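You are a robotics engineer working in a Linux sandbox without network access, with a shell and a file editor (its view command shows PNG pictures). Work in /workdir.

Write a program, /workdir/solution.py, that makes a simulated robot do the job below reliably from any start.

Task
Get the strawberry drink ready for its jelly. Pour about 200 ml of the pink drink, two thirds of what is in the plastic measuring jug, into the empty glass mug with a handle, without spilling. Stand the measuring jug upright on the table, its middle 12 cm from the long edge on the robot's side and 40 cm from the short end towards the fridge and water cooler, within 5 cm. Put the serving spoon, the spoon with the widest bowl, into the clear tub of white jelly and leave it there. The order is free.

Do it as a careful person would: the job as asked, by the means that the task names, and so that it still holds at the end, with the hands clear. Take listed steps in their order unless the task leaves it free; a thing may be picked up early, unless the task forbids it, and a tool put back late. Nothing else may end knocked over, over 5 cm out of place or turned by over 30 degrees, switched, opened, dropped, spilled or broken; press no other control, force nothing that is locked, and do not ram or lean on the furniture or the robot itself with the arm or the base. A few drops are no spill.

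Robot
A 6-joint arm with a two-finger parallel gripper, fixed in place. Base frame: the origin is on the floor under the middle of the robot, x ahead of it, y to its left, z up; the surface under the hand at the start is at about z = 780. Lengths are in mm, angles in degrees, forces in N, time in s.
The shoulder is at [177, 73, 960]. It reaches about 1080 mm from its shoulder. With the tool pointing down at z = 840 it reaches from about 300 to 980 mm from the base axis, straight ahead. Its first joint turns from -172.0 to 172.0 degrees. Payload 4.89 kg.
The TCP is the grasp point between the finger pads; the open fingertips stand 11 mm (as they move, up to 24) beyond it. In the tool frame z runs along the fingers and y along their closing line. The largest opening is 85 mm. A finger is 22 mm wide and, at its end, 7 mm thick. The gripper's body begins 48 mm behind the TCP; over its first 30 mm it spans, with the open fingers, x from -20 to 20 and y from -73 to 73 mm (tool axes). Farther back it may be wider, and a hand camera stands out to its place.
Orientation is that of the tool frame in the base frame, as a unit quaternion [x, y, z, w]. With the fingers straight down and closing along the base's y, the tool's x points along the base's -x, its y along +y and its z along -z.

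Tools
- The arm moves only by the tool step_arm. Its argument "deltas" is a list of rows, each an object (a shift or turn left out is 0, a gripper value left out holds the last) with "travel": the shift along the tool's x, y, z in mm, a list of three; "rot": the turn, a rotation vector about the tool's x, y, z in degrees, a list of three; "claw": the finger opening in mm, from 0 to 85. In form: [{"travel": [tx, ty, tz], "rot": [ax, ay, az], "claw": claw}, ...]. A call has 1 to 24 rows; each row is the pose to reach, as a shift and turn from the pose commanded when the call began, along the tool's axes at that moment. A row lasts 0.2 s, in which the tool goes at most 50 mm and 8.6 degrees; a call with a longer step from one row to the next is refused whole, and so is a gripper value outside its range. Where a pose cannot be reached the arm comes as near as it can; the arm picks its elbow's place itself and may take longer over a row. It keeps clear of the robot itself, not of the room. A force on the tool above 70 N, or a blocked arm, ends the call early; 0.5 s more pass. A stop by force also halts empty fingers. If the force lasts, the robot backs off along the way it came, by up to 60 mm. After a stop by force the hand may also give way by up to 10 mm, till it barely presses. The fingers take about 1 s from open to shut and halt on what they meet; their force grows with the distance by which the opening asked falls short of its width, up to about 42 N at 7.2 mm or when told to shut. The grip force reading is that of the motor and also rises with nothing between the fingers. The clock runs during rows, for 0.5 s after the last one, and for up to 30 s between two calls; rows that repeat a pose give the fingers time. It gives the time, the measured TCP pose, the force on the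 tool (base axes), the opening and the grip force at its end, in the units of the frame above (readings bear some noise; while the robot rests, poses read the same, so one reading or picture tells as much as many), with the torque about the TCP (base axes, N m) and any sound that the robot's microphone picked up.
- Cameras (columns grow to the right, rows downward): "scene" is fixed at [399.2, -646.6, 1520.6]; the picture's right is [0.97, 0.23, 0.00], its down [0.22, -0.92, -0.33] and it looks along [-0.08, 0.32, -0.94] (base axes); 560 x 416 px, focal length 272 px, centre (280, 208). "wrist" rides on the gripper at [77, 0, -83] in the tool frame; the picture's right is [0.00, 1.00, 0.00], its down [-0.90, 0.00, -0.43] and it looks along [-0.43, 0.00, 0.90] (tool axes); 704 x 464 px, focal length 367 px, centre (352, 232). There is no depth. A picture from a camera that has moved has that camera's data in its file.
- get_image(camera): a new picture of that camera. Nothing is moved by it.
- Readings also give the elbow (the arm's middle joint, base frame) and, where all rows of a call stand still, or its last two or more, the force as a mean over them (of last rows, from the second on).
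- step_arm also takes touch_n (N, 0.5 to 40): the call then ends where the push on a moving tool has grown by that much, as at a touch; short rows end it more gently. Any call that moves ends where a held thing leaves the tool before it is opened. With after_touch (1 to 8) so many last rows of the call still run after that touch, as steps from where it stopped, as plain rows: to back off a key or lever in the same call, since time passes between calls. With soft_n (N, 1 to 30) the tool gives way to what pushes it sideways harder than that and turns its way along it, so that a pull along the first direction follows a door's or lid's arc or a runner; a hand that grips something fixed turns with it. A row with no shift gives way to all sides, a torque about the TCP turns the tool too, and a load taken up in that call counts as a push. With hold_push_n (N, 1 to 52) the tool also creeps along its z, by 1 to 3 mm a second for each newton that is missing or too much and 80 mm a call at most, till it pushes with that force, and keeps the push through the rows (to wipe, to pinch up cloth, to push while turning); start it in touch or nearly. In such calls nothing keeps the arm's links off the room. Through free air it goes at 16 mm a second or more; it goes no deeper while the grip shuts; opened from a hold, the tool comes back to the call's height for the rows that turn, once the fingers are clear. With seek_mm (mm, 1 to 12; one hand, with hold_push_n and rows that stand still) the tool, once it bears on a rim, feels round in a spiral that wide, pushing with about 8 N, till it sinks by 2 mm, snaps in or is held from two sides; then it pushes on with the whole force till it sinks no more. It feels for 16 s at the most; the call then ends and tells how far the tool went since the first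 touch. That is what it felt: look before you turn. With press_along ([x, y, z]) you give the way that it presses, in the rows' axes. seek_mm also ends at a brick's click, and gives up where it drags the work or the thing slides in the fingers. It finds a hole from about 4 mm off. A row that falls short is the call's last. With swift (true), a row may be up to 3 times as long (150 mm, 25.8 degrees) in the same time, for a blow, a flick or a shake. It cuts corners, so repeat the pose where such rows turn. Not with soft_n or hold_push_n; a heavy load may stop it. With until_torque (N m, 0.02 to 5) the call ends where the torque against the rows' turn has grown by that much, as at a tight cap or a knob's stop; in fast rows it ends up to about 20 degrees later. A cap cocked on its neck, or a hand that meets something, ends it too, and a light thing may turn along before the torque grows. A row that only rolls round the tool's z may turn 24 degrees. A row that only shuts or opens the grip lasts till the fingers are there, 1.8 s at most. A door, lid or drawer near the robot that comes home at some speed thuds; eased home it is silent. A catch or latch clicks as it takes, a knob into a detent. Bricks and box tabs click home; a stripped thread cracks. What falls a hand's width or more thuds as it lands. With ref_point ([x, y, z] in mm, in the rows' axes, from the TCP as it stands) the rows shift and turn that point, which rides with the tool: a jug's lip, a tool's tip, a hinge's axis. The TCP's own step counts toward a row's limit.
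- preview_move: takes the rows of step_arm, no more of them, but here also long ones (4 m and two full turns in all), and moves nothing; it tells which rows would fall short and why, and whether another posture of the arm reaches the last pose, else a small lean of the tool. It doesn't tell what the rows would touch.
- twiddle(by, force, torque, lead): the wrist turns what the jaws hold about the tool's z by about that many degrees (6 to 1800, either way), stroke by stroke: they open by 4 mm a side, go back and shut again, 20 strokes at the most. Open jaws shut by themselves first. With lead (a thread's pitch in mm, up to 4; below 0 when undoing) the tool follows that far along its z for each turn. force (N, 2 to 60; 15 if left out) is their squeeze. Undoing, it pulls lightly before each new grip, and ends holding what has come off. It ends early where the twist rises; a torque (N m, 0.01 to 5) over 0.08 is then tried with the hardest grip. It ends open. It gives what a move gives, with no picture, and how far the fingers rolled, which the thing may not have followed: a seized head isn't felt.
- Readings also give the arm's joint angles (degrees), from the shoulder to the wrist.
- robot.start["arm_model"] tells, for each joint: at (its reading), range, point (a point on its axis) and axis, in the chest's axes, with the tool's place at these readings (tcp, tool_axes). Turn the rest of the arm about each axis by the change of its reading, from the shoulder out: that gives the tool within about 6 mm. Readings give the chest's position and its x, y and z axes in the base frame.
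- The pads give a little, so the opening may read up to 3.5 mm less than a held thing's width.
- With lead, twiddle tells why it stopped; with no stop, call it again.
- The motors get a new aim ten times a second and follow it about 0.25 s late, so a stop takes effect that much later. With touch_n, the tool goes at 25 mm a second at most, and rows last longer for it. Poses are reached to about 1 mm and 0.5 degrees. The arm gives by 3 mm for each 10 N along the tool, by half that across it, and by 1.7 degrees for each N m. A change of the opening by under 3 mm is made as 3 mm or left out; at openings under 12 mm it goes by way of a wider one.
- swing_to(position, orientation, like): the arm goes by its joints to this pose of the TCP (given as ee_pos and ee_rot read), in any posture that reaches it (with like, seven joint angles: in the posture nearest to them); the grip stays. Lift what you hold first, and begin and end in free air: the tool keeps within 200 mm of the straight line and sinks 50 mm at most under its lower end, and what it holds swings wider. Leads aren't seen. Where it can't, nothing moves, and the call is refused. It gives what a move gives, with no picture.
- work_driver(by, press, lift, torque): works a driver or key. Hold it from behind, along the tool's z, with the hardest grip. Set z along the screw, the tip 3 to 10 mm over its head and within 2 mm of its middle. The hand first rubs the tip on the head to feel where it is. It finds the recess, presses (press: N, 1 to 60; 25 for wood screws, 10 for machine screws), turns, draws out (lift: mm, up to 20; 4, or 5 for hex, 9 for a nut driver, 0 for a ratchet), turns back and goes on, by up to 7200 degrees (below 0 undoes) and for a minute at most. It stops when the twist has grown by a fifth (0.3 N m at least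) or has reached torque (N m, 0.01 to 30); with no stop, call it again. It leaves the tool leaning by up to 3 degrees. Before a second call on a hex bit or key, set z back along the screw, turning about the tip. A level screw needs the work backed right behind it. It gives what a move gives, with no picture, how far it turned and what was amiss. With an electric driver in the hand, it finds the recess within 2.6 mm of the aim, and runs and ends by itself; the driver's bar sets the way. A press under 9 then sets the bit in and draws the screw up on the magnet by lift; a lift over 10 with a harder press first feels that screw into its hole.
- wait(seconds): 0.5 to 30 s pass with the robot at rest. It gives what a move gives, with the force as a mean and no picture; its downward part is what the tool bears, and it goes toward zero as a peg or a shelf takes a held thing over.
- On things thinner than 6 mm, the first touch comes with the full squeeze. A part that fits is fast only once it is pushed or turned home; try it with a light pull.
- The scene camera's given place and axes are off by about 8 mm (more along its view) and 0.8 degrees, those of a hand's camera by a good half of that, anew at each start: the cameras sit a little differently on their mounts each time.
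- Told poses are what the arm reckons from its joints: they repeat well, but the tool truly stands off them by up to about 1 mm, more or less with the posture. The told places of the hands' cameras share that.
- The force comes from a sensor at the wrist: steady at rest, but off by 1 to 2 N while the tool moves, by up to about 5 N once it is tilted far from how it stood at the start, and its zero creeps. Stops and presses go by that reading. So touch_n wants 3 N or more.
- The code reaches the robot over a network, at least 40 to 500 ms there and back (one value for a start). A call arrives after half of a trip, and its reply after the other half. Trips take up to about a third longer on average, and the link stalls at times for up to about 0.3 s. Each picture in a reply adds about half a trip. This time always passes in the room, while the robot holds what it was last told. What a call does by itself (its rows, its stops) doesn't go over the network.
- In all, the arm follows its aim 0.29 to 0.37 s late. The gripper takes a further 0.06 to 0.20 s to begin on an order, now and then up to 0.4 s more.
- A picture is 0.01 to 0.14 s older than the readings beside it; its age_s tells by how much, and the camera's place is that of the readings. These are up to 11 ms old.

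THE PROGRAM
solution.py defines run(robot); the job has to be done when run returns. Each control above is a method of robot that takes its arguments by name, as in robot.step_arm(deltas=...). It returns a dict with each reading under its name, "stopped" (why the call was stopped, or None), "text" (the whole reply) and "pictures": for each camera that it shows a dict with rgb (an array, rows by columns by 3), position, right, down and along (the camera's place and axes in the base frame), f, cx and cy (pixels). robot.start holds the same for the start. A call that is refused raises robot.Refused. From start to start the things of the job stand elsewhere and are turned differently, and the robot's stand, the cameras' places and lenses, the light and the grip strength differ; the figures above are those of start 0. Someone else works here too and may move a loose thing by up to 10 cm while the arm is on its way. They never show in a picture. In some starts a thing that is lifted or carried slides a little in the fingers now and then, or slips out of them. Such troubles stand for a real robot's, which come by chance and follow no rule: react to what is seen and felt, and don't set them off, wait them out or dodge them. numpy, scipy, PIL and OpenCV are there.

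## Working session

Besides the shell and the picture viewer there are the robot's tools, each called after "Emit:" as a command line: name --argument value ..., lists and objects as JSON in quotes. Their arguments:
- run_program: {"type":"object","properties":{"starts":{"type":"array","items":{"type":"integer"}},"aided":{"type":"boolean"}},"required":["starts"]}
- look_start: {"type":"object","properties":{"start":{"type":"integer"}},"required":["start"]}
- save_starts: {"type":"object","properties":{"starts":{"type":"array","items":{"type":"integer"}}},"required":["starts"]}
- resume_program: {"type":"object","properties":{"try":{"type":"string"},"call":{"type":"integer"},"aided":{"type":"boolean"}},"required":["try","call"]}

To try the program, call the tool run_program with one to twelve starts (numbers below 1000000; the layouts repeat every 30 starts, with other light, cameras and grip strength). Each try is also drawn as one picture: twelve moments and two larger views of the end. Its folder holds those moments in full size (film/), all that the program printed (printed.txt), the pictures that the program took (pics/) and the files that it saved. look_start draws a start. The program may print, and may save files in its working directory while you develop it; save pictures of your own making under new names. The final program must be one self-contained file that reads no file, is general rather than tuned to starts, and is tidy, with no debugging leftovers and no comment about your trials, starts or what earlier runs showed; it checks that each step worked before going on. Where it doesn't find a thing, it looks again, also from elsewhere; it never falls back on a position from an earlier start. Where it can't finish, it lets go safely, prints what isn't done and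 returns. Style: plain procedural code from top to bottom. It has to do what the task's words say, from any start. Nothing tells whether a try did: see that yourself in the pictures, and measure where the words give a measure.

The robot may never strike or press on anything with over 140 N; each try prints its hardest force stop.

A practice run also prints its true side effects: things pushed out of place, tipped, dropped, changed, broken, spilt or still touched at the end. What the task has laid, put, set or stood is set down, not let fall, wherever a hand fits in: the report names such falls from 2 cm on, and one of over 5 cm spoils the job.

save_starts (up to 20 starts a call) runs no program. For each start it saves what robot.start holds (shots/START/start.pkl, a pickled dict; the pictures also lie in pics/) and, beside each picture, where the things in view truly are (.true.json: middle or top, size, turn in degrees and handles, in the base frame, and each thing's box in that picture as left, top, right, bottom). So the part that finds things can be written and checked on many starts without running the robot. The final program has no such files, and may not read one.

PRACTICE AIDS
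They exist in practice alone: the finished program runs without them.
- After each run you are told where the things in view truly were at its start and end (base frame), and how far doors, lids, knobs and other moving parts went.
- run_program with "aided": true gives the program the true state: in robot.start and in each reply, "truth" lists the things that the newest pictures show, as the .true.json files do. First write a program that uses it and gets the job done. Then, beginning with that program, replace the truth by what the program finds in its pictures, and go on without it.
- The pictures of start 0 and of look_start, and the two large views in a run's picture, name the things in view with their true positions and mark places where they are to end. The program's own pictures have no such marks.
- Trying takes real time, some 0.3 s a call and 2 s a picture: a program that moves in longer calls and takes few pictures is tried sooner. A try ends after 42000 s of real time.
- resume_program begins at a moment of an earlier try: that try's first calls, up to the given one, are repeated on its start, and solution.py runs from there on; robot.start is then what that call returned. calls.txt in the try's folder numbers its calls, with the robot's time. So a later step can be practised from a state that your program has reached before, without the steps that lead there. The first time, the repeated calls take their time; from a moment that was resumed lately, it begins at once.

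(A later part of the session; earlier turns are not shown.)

View /workdir/runs/046_start13/film.png

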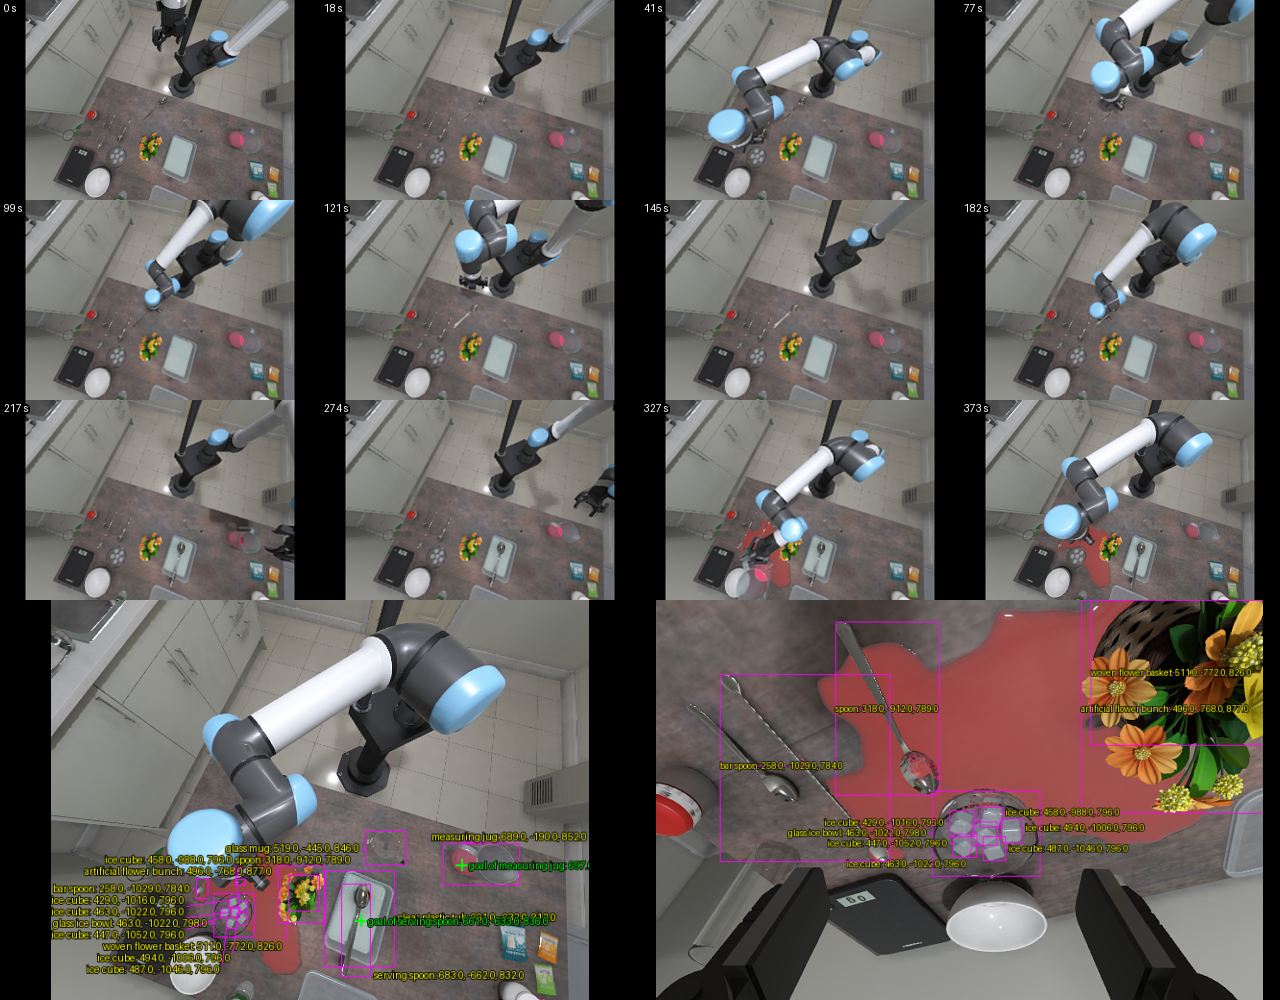

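```bash
cd /workdir; ls; wc solution.py; sed -n 1,420p solution.py
```

```text
dev
pics
runs
shots
solution.py
start0
view
  970  5321 41570 solution.py
"""Put the serving spoon into the jelly, pour the drink into the mug and stand the jug at its place.

Everything is found in the hand camera's pictures by its outline. A place is (x, y, yaw) on the
table, a pose is (position, rotation matrix) of the tool. Units are mm, degrees and ml.
"""
import itertools

import cv2
import numpy as np
from scipy.fft import fft2, ifft2
from scipy.optimize import least_squares, minimize
from scipy.spatial.transform import Rotation

UP = np.array([0., 0., 1.])
DOWNWARD = np.diag([1., -1., -1.])
TABLE = 780.

# The arm: where its first two axes meet, its links and its joint ranges.
PIVOT = np.array([60., 0., 960.])
UPPER_ARM, FOREARM, WRIST_SIDE, WRIST_OUT, HAND = 425., 392., 134., 100., 242.
JOINT_LOW = np.array([-170, -95, 2, -66, -170, -175])
JOINT_HIGH = np.array([170, 112, 164, 273, 170, 175])
CAMERA_AT, CAMERA_ALONG = np.array([77., 0., -83.]), np.array([-.43, 0., .903])
FINGER_IN_PICTURE = np.array([(-150, 464), (0, 400), (90, 370), (180, 280), (255, 275), (255, 360), (225, 464)])
SPOON_IN_PICTURE = np.array([(235, 0), (490, 0), (470, 130), (400, 235), (380, 300), (340, 300), (320, 235), (250, 130)])
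FREE_HEIGHT = TABLE + 250

# The jug, in its own frame (x towards the handle), and the tool's pose in it for the two holds.
# From above the fingers take the handle whichever way it points; that serves to shift the jug just off the table.
# From the side one finger passes through the handle, which then cannot slip out; that serves to carry and pour.
FROM_ABOVE = np.array([72.5, 0., 102.]), Rotation.from_euler('y', 15, degrees=True).as_matrix() @ DOWNWARD
FROM_SIDE = np.array([98.5, 0., 109.]), np.array([[0., 1., 0.], [0., 0., 1.], [1., 0., 0.]])
JUG_LIP = np.array([-70., 0., 145.])
JUG_FLOOR = 3.
JUG_CARRY = 180.
MUG_HEIGHT = 132.
SAFE_TILT = 48
FLOW_LEAD = 2.7
MENISCUS = 2.3

# The spoon, in its own frame (x towards the bowl), and how it leans from the jelly onto the tub's rim.
SPOON_GRIP = np.array([0., 0., 26.])
SPOON_BOWL = np.array([93., 0., 0.])
SPOON_SLOPE = 12.5
BOWL_IN_TUB = np.array([55., 0., 20.])

# The job.
POUR_ML, POUR_SHARE, POUR_TOLERANCE = 200., 2 / 3, 30.
FROM_LONG_EDGE, FROM_SHORT_END, PLACE_TOLERANCE = 120., 400., 50.

state = {}


def debug(*words):
    print(*words, file=open('debug.txt', 'a'))


class Halt(Exception):
    """A step did not go as it should."""


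# ---------------------------------------------------------------- geometry

def yawed(degrees):
    return Rotation.from_euler('z', degrees, degrees=True).as_matrix()


def pitched(degrees):
    return Rotation.from_euler('y', degrees, degrees=True).as_matrix()


def heading(degrees):
    return yawed(degrees)[:, 0]


def bearing(point):
    """The direction in which the robot sees a point."""
    return np.degrees(np.arctan2(point[1] - PIVOT[1], point[0] - PIVOT[0]))


def foot(place):
    return np.array([place[0], place[1], TABLE])


def distance(a, b):
    return float(np.hypot(a[0] - b[0], a[1] - b[1]))


def wrapped(degrees):
    return (degrees + 180) % 360 - 180


def joints(position, rotation):
    """The six joint angles for a pose; None where it is out of reach.

    The elbow is up, and for a nearly level tool the wrist is turned over, which keeps it off the table.
    """
    tool = rotation[:, 2]
    flip = 1 if tool[2] < -.6 else -1
    wrist = position - HAND * tool - PIVOT
    radius = np.hypot(wrist[0], wrist[1])
    if radius <= WRIST_SIDE:
        return None
    first = np.arctan2(wrist[1], wrist[0]) - np.arcsin(WRIST_SIDE / radius)
    ahead, side = yawed(np.degrees(first)).T[:2]
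    pitch = np.arctan2(-flip * tool @ ahead, -flip * tool[2])
    out = ahead * np.cos(pitch) - UP * np.sin(pitch)
    far, high = (wrist - WRIST_OUT * out) @ ahead, (wrist - WRIST_OUT * out)[2]
    bend = (far ** 2 + high ** 2 - UPPER_ARM ** 2 - FOREARM ** 2) / (2 * UPPER_ARM * FOREARM)
    if abs(bend) > 1:
        return None
    elbow = np.arccos(bend)
    shoulder = np.arctan2(far, high) - np.arctan2(FOREARM * np.sin(elbow), UPPER_ARM + FOREARM * bend)
    roll = np.arctan2(rotation[:, 0] @ np.cross(out, tool), -rotation[:, 0] @ out)
    return np.degrees([first, shoulder, elbow, shoulder + elbow - pitch, flip * np.arccos(tool @ side), roll])


def leeway(*poses):
    """How many degrees the joints stay off their limits at these poses; below 0 if one is out of reach."""
    angles = [joints(*pose) for pose in poses]
    if any(q is None for q in angles):
        return -1.
    return min(min(*(q - JOINT_LOW), *(JOINT_HIGH - q), abs(q[4]) - 10) for q in angles)


def backed(pose, by):
    return pose[0] - by * pose[1][:, 2], pose[1]


def raised(pose, by):
    return pose[0] + by * UP, pose[1]


def leaned(pose, wanted=12):
    """The pose, leaning away from the robot by as little as it takes to reach it with ease."""
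    outward = yawed(bearing(pose[0]))
    for lean in range(0, 36, 3):
        rotation = outward @ pitched(-lean) @ outward.T @ pose[1]
        angles = joints(pose[0], rotation)
        if angles is not None and angles[2] > JOINT_LOW[2] + wanted:
            break
    return pose[0], rotation


def within_reach(pose):
    """The pose, drawn in towards the robot as far as it takes to keep the elbow bent."""
    for pull in range(0, 150, 2):
        nearer = pose[0] - pull * heading(bearing(pose[0])), pose[1]
        angles = joints(*nearer)
        if angles is not None and angles[2] > JOINT_LOW[2] + 10:
            return nearer
    return pose


# ---------------------------------------------------------------- moving

def tool_pose():
    return np.array(state['reply']['ee_pos'], float), Rotation.from_quat(state['reply']['ee_rot']).as_matrix()


def opening():
    return state['reply']['gripper_width']


def rows_to(poses):
    position, rotation = tool_pose()
    return [{'travel': (rotation.T @ (p - position)).tolist(),
             'rot': Rotation.from_matrix(rotation.T @ r).as_rotvec(degrees=True).tolist()} for p, r in poses]


def is_at(pose):
    row = rows_to([pose])[0]
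    return np.linalg.norm(row['travel']) < 8 and np.linalg.norm(row['rot']) < 4


def follow(robot, poses, **options):
    """Go through poses, one to a row. Tells whether a touch that was asked for ended the move."""
    for first in range(0, len(poses), 24):
        leg = poses[first:first + 24]
        state['reply'] = robot.step_arm(deltas=rows_to(leg), **options)
        stopped = state['reply']['stopped']
        if stopped and 'as much as was asked' in stopped:
            return True
        if stopped and 'left the tool' in stopped:
            grip(robot, 0)
            if opening() < 3:
                state['held'] = None
        if stopped:
            raise Halt(stopped)
        if state['held'] and not is_at(leg[-1]):
            raise Halt('the arm fell short of a pose')
    return False


def glide(robot, pose, step=45., turn=8., about=np.zeros(3)):
    """Go to a pose, easing in and out, with a point of the tool on a straight line.

    The turn goes the way round that the last joint allows.
    """
    then = joints(*within_reach(pose))
    if then is None:
        raise Halt('a pose is out of reach')
    if then[4] * state['reply']['joint angles'][5] < 0:
        turn_wrist_over(robot)
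    now = state['reply']['joint angles']
    position, rotation = tool_pose()
    between = pose[1] @ rotation.T
    spin = np.degrees(np.arctan2(between[1, 0] - between[0, 1], between[0, 0] + between[1, 1]))
    spin += 360 * round(((then[0] - now[0]) - (then[5] - now[6]) - spin) / 360)
    tilt = Rotation.from_matrix(yawed(-spin) @ between).as_rotvec()
    start, end = position + rotation @ about, pose[0] + pose[1] @ about
    rows = 1.35 * max(np.linalg.norm(end - start) / step, np.hypot(spin, np.degrees(np.linalg.norm(tilt))) / turn)
    legs = int(rows / 24) + 1
    ramp = np.linspace(0, 1, int(rows / legs) + 2)[1:]
    ramp = ramp - np.sin(2 * np.pi * ramp) / (6 * np.pi)
    for leg in range(legs):
        shares = (leg + ramp) / legs
        turns = [yawed(s * spin) @ Rotation.from_rotvec(s * tilt).as_matrix() @ rotation for s in shares]
        follow(robot, [within_reach((start + s * (end - start) - r @ about, r)) for s, r in zip(shares, turns)])


def turn_wrist_over(robot):
    """Change between the postures for a downward and a level tool, high in free air."""
    position = foot(PIVOT + 560 * heading(-30)) + 420 * UP
    poses = [(position, yawed(150) @ DOWNWARD), (position, yawed(-120) @ FROM_SIDE[1])]
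    if state['reply']['joint angles'][5] < 0:
        poses.reverse()
    rise(robot)
    glide(robot, poses[0])
    state['reply'] = robot.swing_to(position=position.tolist(),
                                    orientation=Rotation.from_matrix(poses[1][1]).as_quat().tolist(),
                                    like=np.insert(joints(*poses[1]), 2, 0).tolist())
    if state['reply']['stopped']:
        raise Halt(state['reply']['stopped'])


def rise(robot, step=30.):
    pose = tool_pose()
    if pose[0][2] < FREE_HEIGHT - 3:
        glide(robot, leaned(raised(pose, FREE_HEIGHT - pose[0][2])), step)


def grip(robot, width):
    state['reply'] = robot.step_arm(deltas=[{'claw': width}])


def approach(robot, pose):
    """Go the last stretch to a grasp gently, halting if the hand meets something on the way."""
    start = tool_pose()[0]
    shares = np.linspace(0, 1, int(np.linalg.norm(pose[0] - start) / 5) + 2)[1:]
    follow(robot, [(start + s * (pose[0] - start), pose[1]) for s in shares], touch_n=6)
    if not is_at(pose):
        raise Halt('the hand met something before its grasp')


def check_hold(name, least, most):
    if not least < opening() < most:
        raise Halt(f'the fingers do not hold the {name}')


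def lower_to_touch(robot, height, force):
    """Go down till what is held bears on something. Tells whether it did above that tool height."""
    pose = tool_pose()
    depth = pose[0][2] - height
    return follow(robot, [raised(pose, -d) for d in np.linspace(0, depth, int(abs(depth) / 3) + 2)[1:]], touch_n=force)


# ---------------------------------------------------------------- pictures

def project(view, points):
    rays = points - view['position']
    depth = np.maximum(rays @ view['along'], 1e-3)
    return np.stack([view['cx'] - .5 + view['f'] * (rays @ view['right']) / depth,
                     view['cy'] - .5 + view['f'] * (rays @ view['down']) / depth], -1)


def onto_table(view, pixels):
    rays = view['along'] + ((pixels[:, :1] - view['cx'] + .5) * view['right']
                            + (pixels[:, 1:] - view['cy'] + .5) * view['down']) / view['f']
    return view['position'] + rays * (TABLE - view['position'][2]) / rays[:, 2:]


def sample(image, pixels):
    where = pixels.astype(np.float32).reshape(-1, pixels.shape[-2], 2)
    return cv2.remap(image, where, None, cv2.INTER_LINEAR).reshape(pixels.shape[:-1] + image.shape[2:])


def grid(centre, half, step, height):
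    steps = np.arange(-half, half, step)
    x, y = np.meshgrid(centre[0] + steps, centre[1] + steps)
    return np.dstack([x, y, np.full_like(x, height)])


def corrected(view, error):
    """The view with the camera shifted and turned on its mount."""
    axes = Rotation.from_matrix(np.column_stack([view['right'], view['down'], view['along']])).as_matrix()
    right, down, along = (axes @ Rotation.from_rotvec(error[3:], degrees=True).as_matrix()).T
    return dict(view, position=view['position'] + axes @ error[:3], right=right, down=down, along=along)


def prepared(picture, width):
    """A picture with its edges (direction as a double angle, and strength) and what the fingers leave free."""
    view = {key: np.array(picture[key], float) for key in ('position', 'right', 'down', 'along', 'f', 'cx', 'cy')}
    free = np.ones(picture['rgb'].shape[:2], np.float32)
    finger = FINGER_IN_PICTURE + [int(1.4 * (85 - width)), 0]
    for corners in (finger, finger * [-1, 1] + [free.shape[1] + 6, 0]):
        cv2.fillPoly(free, [corners], 0)
    if width < 16 and view['along'][2] < -.6:
        cv2.fillPoly(free, [SPOON_IN_PICTURE], 0)
    light = cv2.GaussianBlur(np.log(picture['rgb'].astype(np.float32) + 20), (0, 0), .7)
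    gy, gx = np.gradient(light, axis=(0, 1))
    tensor = cv2.GaussianBlur(np.dstack([(gy * gy - gx * gx).sum(2), (-2 * gx * gy).sum(2),
                                         (gx * gx + gy * gy).sum(2)]), (0, 0), 1.)
    edges = tensor[..., :2] / (tensor[..., 2:] + 3 * np.median(tensor[..., 2][free > 0]) + 1e-9)
    return dict(view, light=light, free=free, edges=edges.astype(np.float32))


def snap(robot):
    picture = robot.get_image(camera='wrist')['pictures']['wrist']
    return corrected(prepared(picture, opening()), state['mount'])


def look(robot, target, far, roll):
    """Take a picture of a point from above, from that far, with the hand rolled by so much and past what it holds."""
    aside = np.array([0, -.58 * np.sign(roll) * bool(state['held']), 0])
    for lean in range(0, 41, 5):
        rotation = yawed(bearing(target)) @ pitched(-lean) @ yawed(180 + roll) @ DOWNWARD
        pose = target - rotation @ (CAMERA_AT + far * (CAMERA_ALONG + aside)), rotation
        if leeway(pose) > 15:
            break
    rise(robot)
    glide(robot, pose)
    return snap(robot)


def grain_matches(views, step=1.5, half=14, reach=12):
    """Pairs of pixels in two views that show the same patch of the table's grain."""
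    plane = grid(np.mean([view['position'] for view in views], 0), 650, step, TABLE)
    grains, usable = [], []
    for view in views:
        pixels = project(view, plane)
        flat = sample(view['light'].mean(2), pixels)
        grains.append(cv2.GaussianBlur(flat, (0, 0), .8) - cv2.GaussianBlur(flat, (0, 0), 4))
        rays = view['position'] - plane
        steep = (sample(view['free'], pixels) > .99) & (rays[..., 2] > .5 * np.linalg.norm(rays, axis=2))
        usable.append(cv2.erode(steep.astype(np.uint8), np.ones((2 * (half + reach) + 1,) * 2), borderValue=0))
    matches = []
    for i, j in itertools.combinations(range(len(views)), 2):
        for row, col in 24 * np.argwhere((usable[i] & usable[j])[::24, ::24]):
            patch, around = (grains[k][row - h:row + h + 1, col - h:col + h + 1]
                             for k, h in ((i, half), (j, half + reach)))
            fit = cv2.matchTemplate(around, patch, cv2.TM_CCOEFF_NORMED)
            _, best, _, (u, v) = cv2.minMaxLoc(fit)
            if patch.std() > .05 or best < .7 or not 0 < min(u, v) <= max(u, v) < 2 * reach:
                continue
            fine = [(a - c) / (2 * (a - 2 * b + c) - 1e-9) for a, b, c in (fit[v, u - 1:u + 2], fit[v - 1:v + 2, u])]
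            shift = step * np.array([u + fine[0] - reach, v + fine[1] - reach, 0])
            matches.append([i, j, *project(views[i], plane[row, col]), *project(views[j], plane[row, col] + shift)])
    return np.array(matches)


def mount_error(views):
    """How the camera sits off its told pose: the shift and turn with which the views agree on the table."""
    matches = grain_matches(views)
    if len(matches) < 30:
        return np.zeros(6)

    def misfit(error):
        gaps = np.zeros((len(matches), 3))
        for k, view in enumerate(views):
            view = corrected(view, error)
            first, second = matches[:, 0] == k, matches[:, 1] == k
            gaps[first] += onto_table(view, matches[first, 2:4])
            gaps[second] -= onto_table(view, matches[second, 4:6])
        return gaps[:, :2].ravel()

    return least_squares(misfit, np.zeros(6), loss='cauchy').x


# ---------------------------------------------------------------- outlines

def arc(x, y, z, radius_x, radius_y, first, last):
    return [(x + radius_x * np.cos(a), y + radius_y * np.sin(a), z) for a in np.radians(np.linspace(first, last, 60))]


def tub_contour(z, radius):
    return ([(100 + radius, 0, z)] + arc(100, 64, z, radius, radius, 0, 90)
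            + arc(-100, 64, z, radius, radius, 90, 180) + [(-100 - radius, 0, z)])


def outline(*lines, sides=(1, -1)):
    """Points every 3 mm along some lines and along their mirror images in y, with their directions."""
    points, ways = [], []
    for line in map(np.array, lines):
        run_up = np.r_[0, np.cumsum(np.linalg.norm(np.diff(line, axis=0), axis=1))]
        marks = np.linspace(0, run_up[-1], int(run_up[-1] / 3) + 2)
        even = np.column_stack([np.interp(marks, run_up, line[:, k]) for k in range(3)])
        for side in sides:
            points.append((even[1:] + even[:-1]) / 2 * [1, side, 1])
            ways.append(np.diff(even, axis=0) / marks[1] * [1, side, 1])
    return np.vstack(points), np.vstack(ways)


def jug_radius(height):
    return 49.6 + .055 * height


# A shape is a list of outlines that all have to show. A thing has one shape for each way it may lie.
JUG = [outline(arc(0, 0, 144, 58.8, 58.8, 0, 135) + [(-55, 22.5, 144), (-67, 8.5, 144), (-70, 0, 144)],
               [(62, 10.5, 135), (86, 10.5, 135), (62, 10.5, 135)], [(96, 10.5, 120), (96, 10.5, 40)])]
MUG = [outline(arc(0, 0, MUG_HEIGHT, 42.8, 42.8, 0, 180))]
TUB = [outline(tub_contour(60, 24.5)), outline(tub_contour(19, 12.5))]
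SPOON = [outline(arc(93, 0, 20, 40.5, 28.5, 0, 170), sides=[1]), outline(arc(93, 0, 20, 40.5, 28.5, 0, 170), sides=[-1]),
         outline([(50, 4.5, 20), (35, 4.5, 21), (0, 4.5, 16), (-50, 6, 11)]),
         outline([(-50, 6, 11), (-125, 8.5, 3), (-133, 0, 2)])]
UPTURNED_SPOON = [(points @ DOWNWARD + 20 * UP, ways @ DOWNWARD) for points, ways in SPOON]
SHAPES = {'jug': [JUG], 'mug': [MUG], 'tub': [TUB], 'spoon': [SPOON, UPTURNED_SPOON]}
SYMMETRY = {'mug': 1, 'tub': 180}
SURE = {'jug': .45, 'mug': .33, 'tub': .68, 'spoon': .52}
CLOSE_UP = {'jug': (100, 320), 'mug': (100, 300), 'tub': (30, 430), 'spoon': (0, 380)}
```

```bash
cd /workdir; sed -n 420,970p solution.py
```

```text
CLOSE_UP = {'jug': (100, 320), 'mug': (100, 300), 'tub': (30, 430), 'spoon': (0, 380)}
JUG_INSIDE = np.mgrid[-59:60:2, -59:60:2, JUG_FLOOR + 1:145:2].reshape(3, -1).T
JUG_INSIDE = JUG_INSIDE[np.hypot(JUG_INSIDE[:, 0], JUG_INSIDE[:, 1]) < jug_radius(JUG_INSIDE[:, 2])]
CELL_ML = .008


def response(view, points, ways):
    """How well the picture's edges run along these directions at these points, and which points it shows."""
    pixels = project(view, points)
    steps = project(view, points + ways) - pixels
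    angle = 2 * np.arctan2(steps[..., 1], steps[..., 0])
    edges, free = sample(view['edges'], pixels), sample(view['free'], pixels)
    return free * (edges[..., 0] * np.cos(angle) + edges[..., 1] * np.sin(angle)), free


def support(views, points, ways):
    """The mean response along lines (the last axis of points), over the views that show them."""
    strength, seen = np.sum([np.mean(response(view, points, ways), axis=-1) for view in views], axis=0)
    return strength / np.maximum(seen, .8 * min(len(views), 2.5))


def match(views, shape, place):
    turn = yawed(place[2]).T
    parts = [max(support(views, points @ turn + foot(place), ways @ turn), 1e-3) for points, ways in shape]
    return np.prod(parts) ** (1 / len(parts))


def refine(views, shape, place):
    corners = place + np.vstack([np.zeros(3), np.diag([2, 2, 3])])
    fit = minimize(lambda p: -match(views, shape, p), place, method='Nelder-Mead',
                   options={'initial_simplex': corners, 'xatol': .1, 'fatol': 1e-3})
    return -fit.fun, fit.x


def peaks(views, shape, yaws, centre, radius, count, step=2.5):
    """The places near a centre at which a shape correlates best with the views' edges."""
    spectra = []
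    for points, _ in shape:
        plane = grid(centre, 40 * np.ceil(radius / 40 + 5), step, TABLE + np.median(points[:, 2]))
        field, seen = 0, 0
        for view in views:
            straight, free = response(view, plane, heading(0))
            field, seen = field + np.dstack([straight, response(view, plane, heading(45))[0]]), seen + free
        field = cv2.GaussianBlur(field / np.maximum(seen, .8 * min(len(views), 2.5))[..., None], (0, 0), .8)
        spectra.append(fft2((field @ [1, 1j]).astype(np.complex64)))
    best, best_yaw = np.zeros(plane.shape[:2]), np.zeros(plane.shape[:2])
    for yaw in yaws:
        score = 1
        for (points, ways), spectrum in zip(shape, spectra):
            cells = np.round(points @ yawed(yaw).T / step).astype(int)
            template = np.zeros_like(spectrum)
            np.add.at(template, (cells[:, 1], cells[:, 0]), (ways @ yawed(yaw).T @ [1, 1j, 0]) ** 2 / len(cells))
            score = score * np.maximum(ifft2(spectrum * fft2(template).conj()).real, 0)
        best_yaw[score > best] = yaw
        best = np.maximum(best, score)
    best[np.linalg.norm(plane[..., :2] - centre[:2], axis=2) > radius] = -1
    places = []
    while len(places) < count and best.max() > 0:
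        peak = np.unravel_index(best.argmax(), best.shape)
        places.append(np.r_[plane[peak][:2], best_yaw[peak]])
        best[np.linalg.norm(plane - plane[peak], axis=2) < 20] = -1
    return places


def candidates(views, name, centre, radius, count=4):
    """Where a thing may be within a radius of a place, as (score, place), the best first."""
    yaws = range(0, SYMMETRY.get(name, 360), 4)
    fits = [refine(views, shape, place) for shape in SHAPES[name]
            for place in [centre] + peaks(views, shape, yaws, centre, radius, count)]
    found = []
    for score, place in sorted(fits, key=lambda fit: -fit[0]):
        if distance(place, centre) < radius + 5 and all(distance(place, other) > 30 for _, other in found):
            found.append((score, place))
    return found


def seen_near(views, name, centre, radius):
    """The thing's place, if the views show it within a radius of where it is thought to be.

    A single view from close by shows only a part of it, so less is asked of that.
    """
    found = candidates(views, name, centre, radius)
    debug(f'{name}/{len(views)} t={state["reply"]["time"]:.0f}', *(f'{s:.2f}@{p[0]:.0f},{p[1]:.0f},{wrapped(p[2]):.0f}' for s, p in found[:1]), *(f'{s:.2f}' for s, p in found[1:2]))
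    return found[0][1] if found and found[0][0] > SURE[name] * (1 if len(views) > 1 else .8) else None


def ring(place, height, radius, first=0, last=360):
    return foot(place) + np.array(arc(0, 0, height, radius, radius, first, last)) @ yawed(place[2]).T


def redness(view, points, less_green=1.):
    return sample(view['light'], project(view, points)) @ [1, -less_green, 0]


# ---------------------------------------------------------------- finding

def survey(robot, roll):
    """Look over the table along an arc, calibrate the camera on its grain and keep the views."""
    stations = [(5 - 16 * k, roll * (-1) ** k) for k in range(7)]
    if bearing(tool_pose()[0]) < -43:
        stations.reverse()
    views = [look(robot, foot(PIVOT + 700 * heading(way)), 600, turn) for way, turn in stations]
    for _ in range(2):
        error = mount_error(views)
        state['mount'] = state['mount'] + error
        views = [corrected(view, error) for view in views]
    state['survey'] = views


def table_corner(views):
    """The corner between the table's near edge and its left end, which is the fridge's end.

    Gives the corner, the direction along the table and the direction across it; or None.
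    """
    middle = np.mean([bearing(view['position']) for view in views])
    offsets, best = np.arange(250, 700, 2.), (0, 0, 0)
    for way in middle + np.arange(-25, 25, .5):
        across, along = heading(way), heading(way - 90)
        lines = foot(PIVOT) + offsets[:, None, None] * across + np.linspace(-500, 500, 40)[:, None] * along
        score = support(views, lines, along)
        best = max(best, (score.max(), way, offsets[score.argmax()]))
    across, along = heading(best[1]), heading(best[1] - 90)
    corners = foot(PIVOT) + best[2] * across + np.arange(-1200, -300, 2.)[:, None] * along
    out = np.linspace(10, 200, 30)[:, None]
    end = support(views, corners[:, None] + out * across, across)
    edge = support(views, corners[:, None] + out * along, along)
    score = np.minimum(end, edge)
    return (corners[(end * score).argmax()], along, across) if min(best[0], score.max()) > .25 else None


def jug_goal(robot):
    """Where the jug's middle is to end, with the direction along the table."""
    for roll in (40, -55, None):
        found = table_corner(state['survey'])
        if found is not None:
            corner, along, across = found
            spot = corner + FROM_SHORT_END * along + FROM_LONG_EDGE * across
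            return np.r_[spot[:2], np.degrees(np.arctan2(along[1], along[0]))]
        if roll is not None:
            survey(robot, roll)
    raise LookupError("the table's corner was not found")


def close_up(robot, name, guess):
    """Look at a place from two sides. Gives the thing's place if it is there or near by."""
    height, far = CLOSE_UP[name]
    for _ in range(2):
        side = 1 if state['reply']['joint angles'][-1] < 0 else -1
        views = [look(robot, foot(guess) + height * UP, far, roll * side) for roll in (40, -40)]
        state['close-up'] = views
        place = seen_near(views, name, guess, 140)
        if place is None or distance(place, guess) < 50:
            break
        guess = place
    return place


def find(robot, name):
    """A thing's place now: where it was last seen, or where a survey shows it, checked from close by."""
    place = close_up(robot, name, state[name]) if name in state else None
    for roll in (40, -55) if name in state else (None, 40, -55):
        if place is not None:
            break
        if roll is not None:
            survey(robot, roll)
        middle = np.r_[(PIVOT + 600 * heading(-45))[:2], 0]
        for score, guess in candidates(state['survey'], name, middle, 600, 6)[:3]:
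            debug(f'survey {name} {score:.2f} {guess.round()}') if place is None else 0
            if place is None and score > .5 * SURE[name]:
                place = close_up(robot, name, guess)
    if place is None:
        raise LookupError(f'the {name} was not found')
    state[name] = place
    return place


def aim(robot, name, place, grasp_for):
    """Bring the open hand before a thing and look at it once more from there. Gives the grasp."""
    for _ in range(3):
        grasp = grasp_for(place)
        before = backed(grasp, 100)
        rise(robot)
        glide(robot, leaned(backed(grasp, (FREE_HEIGHT - grasp[0][2]) / -grasp[1][2, 2])))
        glide(robot, before, 30)
        now = seen_near([snap(robot)], name, place, 130)
        if now is None:
            break
        state[name] = now
        if distance(now, place) < 6 and abs(wrapped(now[2] - place[2])) < 5:
            return grasp_for(np.r_[(now[:2] + place[:2]) / 2, now[2] + wrapped(place[2] - now[2]) / 2])
        place = now
    raise Halt(f'the {name} is not where it was')


def withdraw(robot, width):
    grip(robot, width)
    state['held'] = None
    glide(robot, backed(tool_pose(), 90), 20)
    rise(robot)
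    grip(robot, 85)


# ---------------------------------------------------------------- the spoon

def spoon_grasp(place):
    """Fingers across the spoon's neck, with the camera on the robot's side and clear of the mug."""
    position = foot(place) + yawed(place[2]) @ SPOON_GRIP
    options = [leaned((position, yawed(place[2] + flip) @ DOWNWARD)) for flip in (0, 180)]
    options = [pose for pose in options if leeway(pose, backed(pose, 100)) > 3]
    if not options:
        raise LookupError('the spoon is out of reach')
    return min(options, key=lambda pose: abs(joints(*pose)[5])
               + 3 * max(0, 150 - distance(position + 90 * pose[1][:, 0], state['mug'])))


def spoon_drop(tub, in_hand):
    """The pose that lays the bowl on the jelly and the handle on the rim of a short side."""
    options = []
    for yaw in (tub[2], tub[2] + 180):
        nearer = -20 * (heading(yaw + 90) @ heading(bearing(tub))) * heading(yaw + 90)
        bowl, spoon = foot(tub) + yawed(yaw) @ BOWL_IN_TUB + nearer, yawed(yaw) @ pitched(SPOON_SLOPE)
        position, rotation = bowl + spoon @ (SPOON_GRIP - SPOON_BOWL), spoon @ in_hand
        pose = position, leaned((position + 40 * UP, rotation))[1]
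        if leeway(pose, raised(pose, 40)) > 3:
            lean = Rotation.from_matrix(pose[1] @ rotation.T).magnitude()
            options.append((np.degrees(lean) + abs(joints(*pose)[5]) / 30, pose))
    if not options:
        raise LookupError('the tub is out of reach')
    return min(options, key=lambda option: option[0])[1]


def spoon_is_in_tub(robot):
    """Whether something of a spoon's size breaks the even white of the jelly."""
    tub = find(robot, 'tub')
    jelly = foot(tub) + grid([0, 0], 96, 1.5, BOWL_IN_TUB[2])[24:-24] @ yawed(tub[2]).T
    areas = []
    for view in state['close-up']:
        pixels = project(view, jelly)
        grey = np.exp(sample(view['light'], pixels)).mean(2).clip(1, 255).astype(np.uint8)
        marks = np.abs(np.log(grey / cv2.medianBlur(grey, 31))) * (sample(view['free'], pixels) > .99) > .25
        areas.append(marks.sum() * 1.5 ** 2)
    debug('jelly', areas)
    return np.mean(areas) > 700


def carry_spoon_to_tub(robot, in_hand):
    """Carry the spoon crosswise, so that the camera sees the tub beside it. Gives the pose for laying it in."""
    way = foot(state['tub']) - foot(tool_pose()[0])
    yaw = np.degrees(np.arctan2(way[1], way[0]))
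    short_of_tub = np.r_[(foot(state['tub']) - 210 * heading(yaw))[:2], FREE_HEIGHT + 10]
    poses = [leaned((short_of_tub + 40 * heading(yaw + side), yawed(yaw + side) @ DOWNWARD)) for side in (90, -90)]
    glide(robot, max(poses, key=lambda pose: -pose[1][:, 0] @ heading(bearing(pose[0]))))
    tub = seen_near([snap(robot)], 'tub', state['tub'], 130)
    state['tub'] = find(robot, 'tub') if tub is None else tub
    drop = spoon_drop(state['tub'], in_hand)
    glide(robot, leaned(raised(drop, 170)))
    glide(robot, raised(drop, 25), 25)
    return drop


def put_spoon_in_tub(robot):
    if spoon_is_in_tub(robot):
        return True
    grasp = aim(robot, 'spoon', find(robot, 'spoon'), spoon_grasp)
    grip(robot, 45)
    approach(robot, grasp)
    grip(robot, 0)
    check_hold('spoon', 3, 16)
    state['held'] = (grasp, 45)
    try:
        rise(robot)
        drop = carry_spoon_to_tub(robot, yawed(-state['spoon'][2]) @ grasp[1])
    finally:
        if not state['held']:
            state['spoon'] = np.r_[tool_pose()[0][:2], 0]
    lower_to_touch(robot, drop[0][2] - 8, 3)
    withdraw(robot, 32)
    return spoon_is_in_tub(robot)


# ---------------------------------------------------------------- the jug

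def jug_pose(hold, origin, yaw, tilt=0.):
    """The tool's pose for a jug whose foot is at origin."""
    jug = yawed(yaw) @ pitched(-tilt)
    return origin + jug @ hold[0], jug @ hold[1]


def top_grasp(place):
    """The hold from above; a little askew where the last joint cannot turn that far."""
    for skew in (0, 2, -2, 4, -4, 6, -6, 8, -8):
        yaw = place[2] + skew
        pose = jug_pose(FROM_ABOVE, foot(place) + 90 * (heading(place[2]) - heading(yaw)), yaw)
        if leeway(pose, backed(pose, 150)) > .7:
            return pose
    raise LookupError('the jug is out of reach')


def set_down(robot, pose, width):
    """Lower what is held from above a pose till the table bears it, and let go."""
    if tool_pose()[0][2] > pose[0][2] + 45:
        glide(robot, (np.r_[pose[0][:2], tool_pose()[0][2]], pose[1]), 30, 7)
        glide(robot, raised(pose, 30), 15)
    for _ in range(2):
        if not lower_to_touch(robot, pose[0][2] - 4, 4) or tool_pose()[0][2] < pose[0][2] + 3:
            break
    withdraw(robot, width)


def shift_jug(robot, spot):
    """Move the jug to a spot a finger's width above the table, and turn it where it is farther from the mug."""
    grasp = aim(robot, 'jug', state['jug'], top_grasp)
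    grip(robot, 50)
    approach(robot, grasp)
    grip(robot, 0)
    check_hold('jug', 15, 26)
    state['held'] = (None, 50)
    jug, goal = state['jug'], top_grasp(spot)
    axis = -FROM_ABOVE[1].T @ FROM_ABOVE[0]
    glide(robot, raised(grasp, 12), 6)
    if distance(jug, state['mug']) < distance(spot, state['mug']):
        midway = goal[0] + (goal[1] - grasp[1]) @ axis, grasp[1]
    else:
        midway = grasp[0] + (grasp[1] - goal[1]) @ axis, goal[1]
    state['jug'] = spot
    if leeway(midway) > .5:
        glide(robot, raised(midway, 12), 20, 7, axis)
    glide(robot, raised(goal, 12), 20, 7, axis)
    set_down(robot, goal, 50)


def serving_spot():
    """Where the jug stands for the hold from the side: at its goal, or along the edge till the hand clears the mug."""
    goal = state['goal']
    yaw = goal[2] - 15
    for shift in range(0, 200, 10):
        spot = foot(goal) - 8 * heading(yaw) - shift * heading(goal[2])
        along, across = (foot(state['mug']) - spot) @ yawed(yaw)[:, :2]
        if np.hypot(along - FROM_SIDE[0][0], max(across - 30, 0)) > 165:
            break
    return np.r_[spot[:2], yaw]


def jug_is_ready(off, askew):
    spot = serving_spot()
    return distance(state['jug'], spot) < off and abs(wrapped(state['jug'][2] - spot[2])) < askew


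def look_from_side(robot):
    """Look at the standing jug across the table's edge. Notes its place and gives its content."""
    jug = state['jug']
    rotation = yawed(jug[2]) @ FROM_SIDE[1] @ pitched(-20)
    rise(robot)
    glide(robot, (foot(jug) - 130 * heading(jug[2] + 90) + 20 * heading(jug[2]) + 215 * UP, rotation))
    view = snap(robot)
    place = seen_near([view], 'jug', jug, 130)
    if place is None:
        raise Halt('the jug is not where it was')
    state['jug'] = place
    return gauge(view, place)


def gauge(view, place):
    """How much the standing jug holds, from the height at which the pink ends on its far wall."""
    def contrast(height):
        inside, outside = (redness(view, ring(place, height, jug_radius(height) + off, 60, 120), .3) for off in (-2, 2))
        return np.mean(inside - outside)

    level = max(np.arange(6, 100, .25), key=contrast) - MENISCUS
    heights = np.linspace(JUG_FLOOR, level, 20)
    debug('gauge', level, np.mean(np.pi * jug_radius(heights) ** 2) * (level - JUG_FLOOR) / 1000)
    return np.mean(np.pi * jug_radius(heights) ** 2) * (level - JUG_FLOOR) / 1000


def hook_jug(robot):
    """Pass a finger through the handle from the side and lift the jug."""
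    grasp = jug_pose(FROM_SIDE, foot(state['jug']), state['jug'][2])
    grip(robot, 25)
    for gap in (100, 60):
        glide(robot, backed(grasp, gap), 25)
        if seen_near([snap(robot)], 'jug', state['jug'], 6) is None:
            raise Halt('the jug is not where it was')
    approach(robot, grasp)
    grip(robot, 0)
    check_hold('jug', 7, 16)
    state['held'] = (grasp, 25)
    glide(robot, raised(grasp, 25), 6)
    check_hold('jug', 7, 18)
    glide(robot, raised(grasp, JUG_CARRY), 15)


def pouring_pose(mug, yaw, tilt):
    """The lip over the mug's mouth, as low as the jug's wall and the mug's handle let it be."""
    above_rim = np.interp(tilt, [0, 30, 52, 64, 80], [JUG_CARRY + 13, 118, 44, 23, 20])
    lip = foot(mug) + 8 * heading(yaw) + (MUG_HEIGHT + above_rim) * UP
    return jug_pose(FROM_SIDE, lip - yawed(yaw) @ pitched(-tilt) @ JUG_LIP, yaw, tilt)


def way_to_mug(mug, yaw):
    """The pose from which the camera sees the mug beside the held jug, and the next one, over the mug."""
    return [jug_pose(FROM_SIDE, foot(mug) + yawed(yaw) @ offset + JUG_CARRY * UP, yaw)
            for offset in ([-280, -220, 0], [-130, -20, 0])]


def pouring_yaw(robot, mug):
    """The handle's direction for the pour: the middle one of those in which the arm reaches every pose."""
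    yaws = []
    for yaw in bearing(mug) - np.arange(90, 131, 5):
        poses = way_to_mug(mug, yaw) + [pouring_pose(mug, yaw, tilt) for tilt in range(0, 81, 8)]
        if leeway(*poses) > 3 and 'fall short' not in robot.preview_move(deltas=rows_to(poses))['text']:
            yaws.append(yaw)
    debug('yaws', (bearing(mug) - np.array(yaws)).round())
    if not yaws:
        raise LookupError('the mug is out of reach')
    return yaws[len(yaws) // 2]


def tilt_that_keeps(content):
    tilts = np.arange(80, 45, -1)
    kept = [CELL_ML * np.count_nonzero((JUG_INSIDE - JUG_LIP) @ pitched(-tilt)[2] < 0) for tilt in tilts]
    return np.interp(content, kept, tilts)


def pour(robot, yaw, content, keep):
    """Carry the jug to the mug and tilt it, in one go, as far as leaves that much in it."""
    mug = state['mug']
    beside, over = way_to_mug(mug, yaw)
    glide(robot, beside, 30, 7)
    if seen_near([snap(robot)], 'mug', mug, 10) is None:
        raise Halt('the mug is not where it was')
    glide(robot, over, 30)
    glide(robot, pouring_pose(mug, yaw, 0), 30)
    state['tilted'] = (mug, yaw)
    follow(robot, [pouring_pose(mug, yaw, tilt) for tilt in SAFE_TILT * np.sin(np.linspace(0, np.pi / 2, 19)[1:]) ** 2])
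    check_hold('jug', 7, 18)
    # A handle that sits deeper in the pads lets the jug lean further by itself.
    lean = np.interp(opening(), [9.6, 10.8], [1, -1])
    brim, top = max(tilt_that_keeps(content) - 3, SAFE_TILT), tilt_that_keeps(keep) + FLOW_LEAD - lean
    tilts = np.r_[np.arange(SAFE_TILT, brim, 2.), np.arange(brim, top, 1.), np.full(10, top)]
    debug('pour to', top, len(tilts), opening(), state['reply']['grip_force'])
    follow(robot, [pouring_pose(mug, yaw, tilt) for tilt in tilts])
    follow(robot, [pouring_pose(mug, yaw, tilt) for tilt in np.r_[np.arange(top, SAFE_TILT, -2.5), SAFE_TILT]])
    set_upright(robot)
    glide(robot, over, 30)


def set_upright(robot):
    mug, yaw = state.pop('tilted')
    now = np.degrees(np.arccos(min(tool_pose()[1][2, 0], 1)))
    tilts = now * np.cos(np.linspace(0, np.pi / 2, 21)[1:]) ** 2
    follow(robot, [pouring_pose(mug, yaw, tilt) for tilt in tilts])


def drink_is_in_mug(robot):
    view = look(robot, foot(state['mug']) + 60 * UP, 330, 0)
    inside, around = (np.median(redness(view, ring(state['mug'], *size))) for size in ((45, 20), (0, 110)))
    debug('pink', inside, around)
    return inside > around + .15


def serve_drink(robot):
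    """Bring the jug to where the hand can take it from the side, pour, and stand it there again."""
    find(robot, 'jug')
    if not jug_is_ready(25, 12):
        shift_jug(robot, serving_spot())
        find(robot, 'jug')
    find(robot, 'mug')
    if not jug_is_ready(35, 20):
        return False
    content = look_from_side(robot)
    keep = state.setdefault('keep', content - (POUR_ML + POUR_SHARE * content) / 2)
    if content > keep + POUR_TOLERANCE:
        yaw = pouring_yaw(robot, state['mug'])
        hook_jug(robot)
        pour(robot, yaw, content, keep - state['shortfall'])
        set_down(robot, *state['held'])
        content = look_from_side(robot)
        state['shortfall'] = min(content - keep, POUR_TOLERANCE)
    return content < keep + POUR_TOLERANCE


def stand_jug(robot):
    """Bring the jug to its goal, or as near to it as the mug lets it stand."""
    goal = state['goal']
    jug = find(robot, 'jug')
    if distance(foot(jug) + 8 * heading(jug[2]), goal) < PLACE_TOLERANCE / 2:
        return True
    away = foot(goal) - foot(find(robot, 'mug'))
    spot = foot(goal) + np.clip(165 / np.linalg.norm(away) - 1, 0, 1) * away
    shift_jug(robot, np.r_[(spot - 8 * heading(goal[2] - 90))[:2], goal[2] - 90])
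    jug = find(robot, 'jug')
    return distance(foot(jug) + 8 * heading(jug[2]), goal) < PLACE_TOLERANCE - 10


# ---------------------------------------------------------------- the job

def let_go_safely(robot):
    """Stand what is still held on the table, and take the hand out of the way."""
    if 'tilted' in state:
        set_upright(robot)
    if state['held'] is None:
        withdraw(robot, min(opening() + 25, 50))
    else:
        pose, width = state['held']
        if pose is None:
            pose = np.r_[tool_pose()[0][:2], TABLE + FROM_ABOVE[0][2]], tool_pose()[1]
        set_down(robot, pose, width)


def persist(robot, step, tries=4):
    """Do a step till it has checked out, letting go safely after each mishap."""
    for _ in range(tries):
        try:
            if step(robot):
                return True
        except (Halt, LookupError, robot.Refused) as trouble:
            print(f'{step.__name__}: {trouble}')
            debug('TROUBLE', state['reply']['time'], trouble)
            for _ in range(3):
                try:
                    let_go_safely(robot)
                    break
                except (Halt, LookupError, robot.Refused) as further:
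                    print(f'while letting go: {further}')
            if isinstance(trouble, LookupError):
                break
    return False


def get_bearings(robot):
    survey(robot, -30)
    state['goal'] = jug_goal(robot)
    debug('goal', state['goal'].round(1), 'mount', state['mount'].round(1).tolist())
    find(robot, 'mug')
    return True


def run(robot):
    state.clear()
    state.update(reply=robot.start, mount=np.zeros(6), held=None, shortfall=0.)
    if not persist(robot, get_bearings):
        print('Not done: nothing was moved, since the table or the mug was not made out.')
        return
    if not persist(robot, put_spoon_in_tub, 12):
        print('Not done: the serving spoon was not seen in the tub.')
    if not persist(robot, serve_drink, 5):
        print('Not done: the jug still holds more than it should.')
    if not persist(robot, stand_jug):
        print('Not done: the jug was not seen at its place.')
    if not persist(robot, drink_is_in_mug, 2):
        print('Not done: the drink was not seen in the mug.')
```

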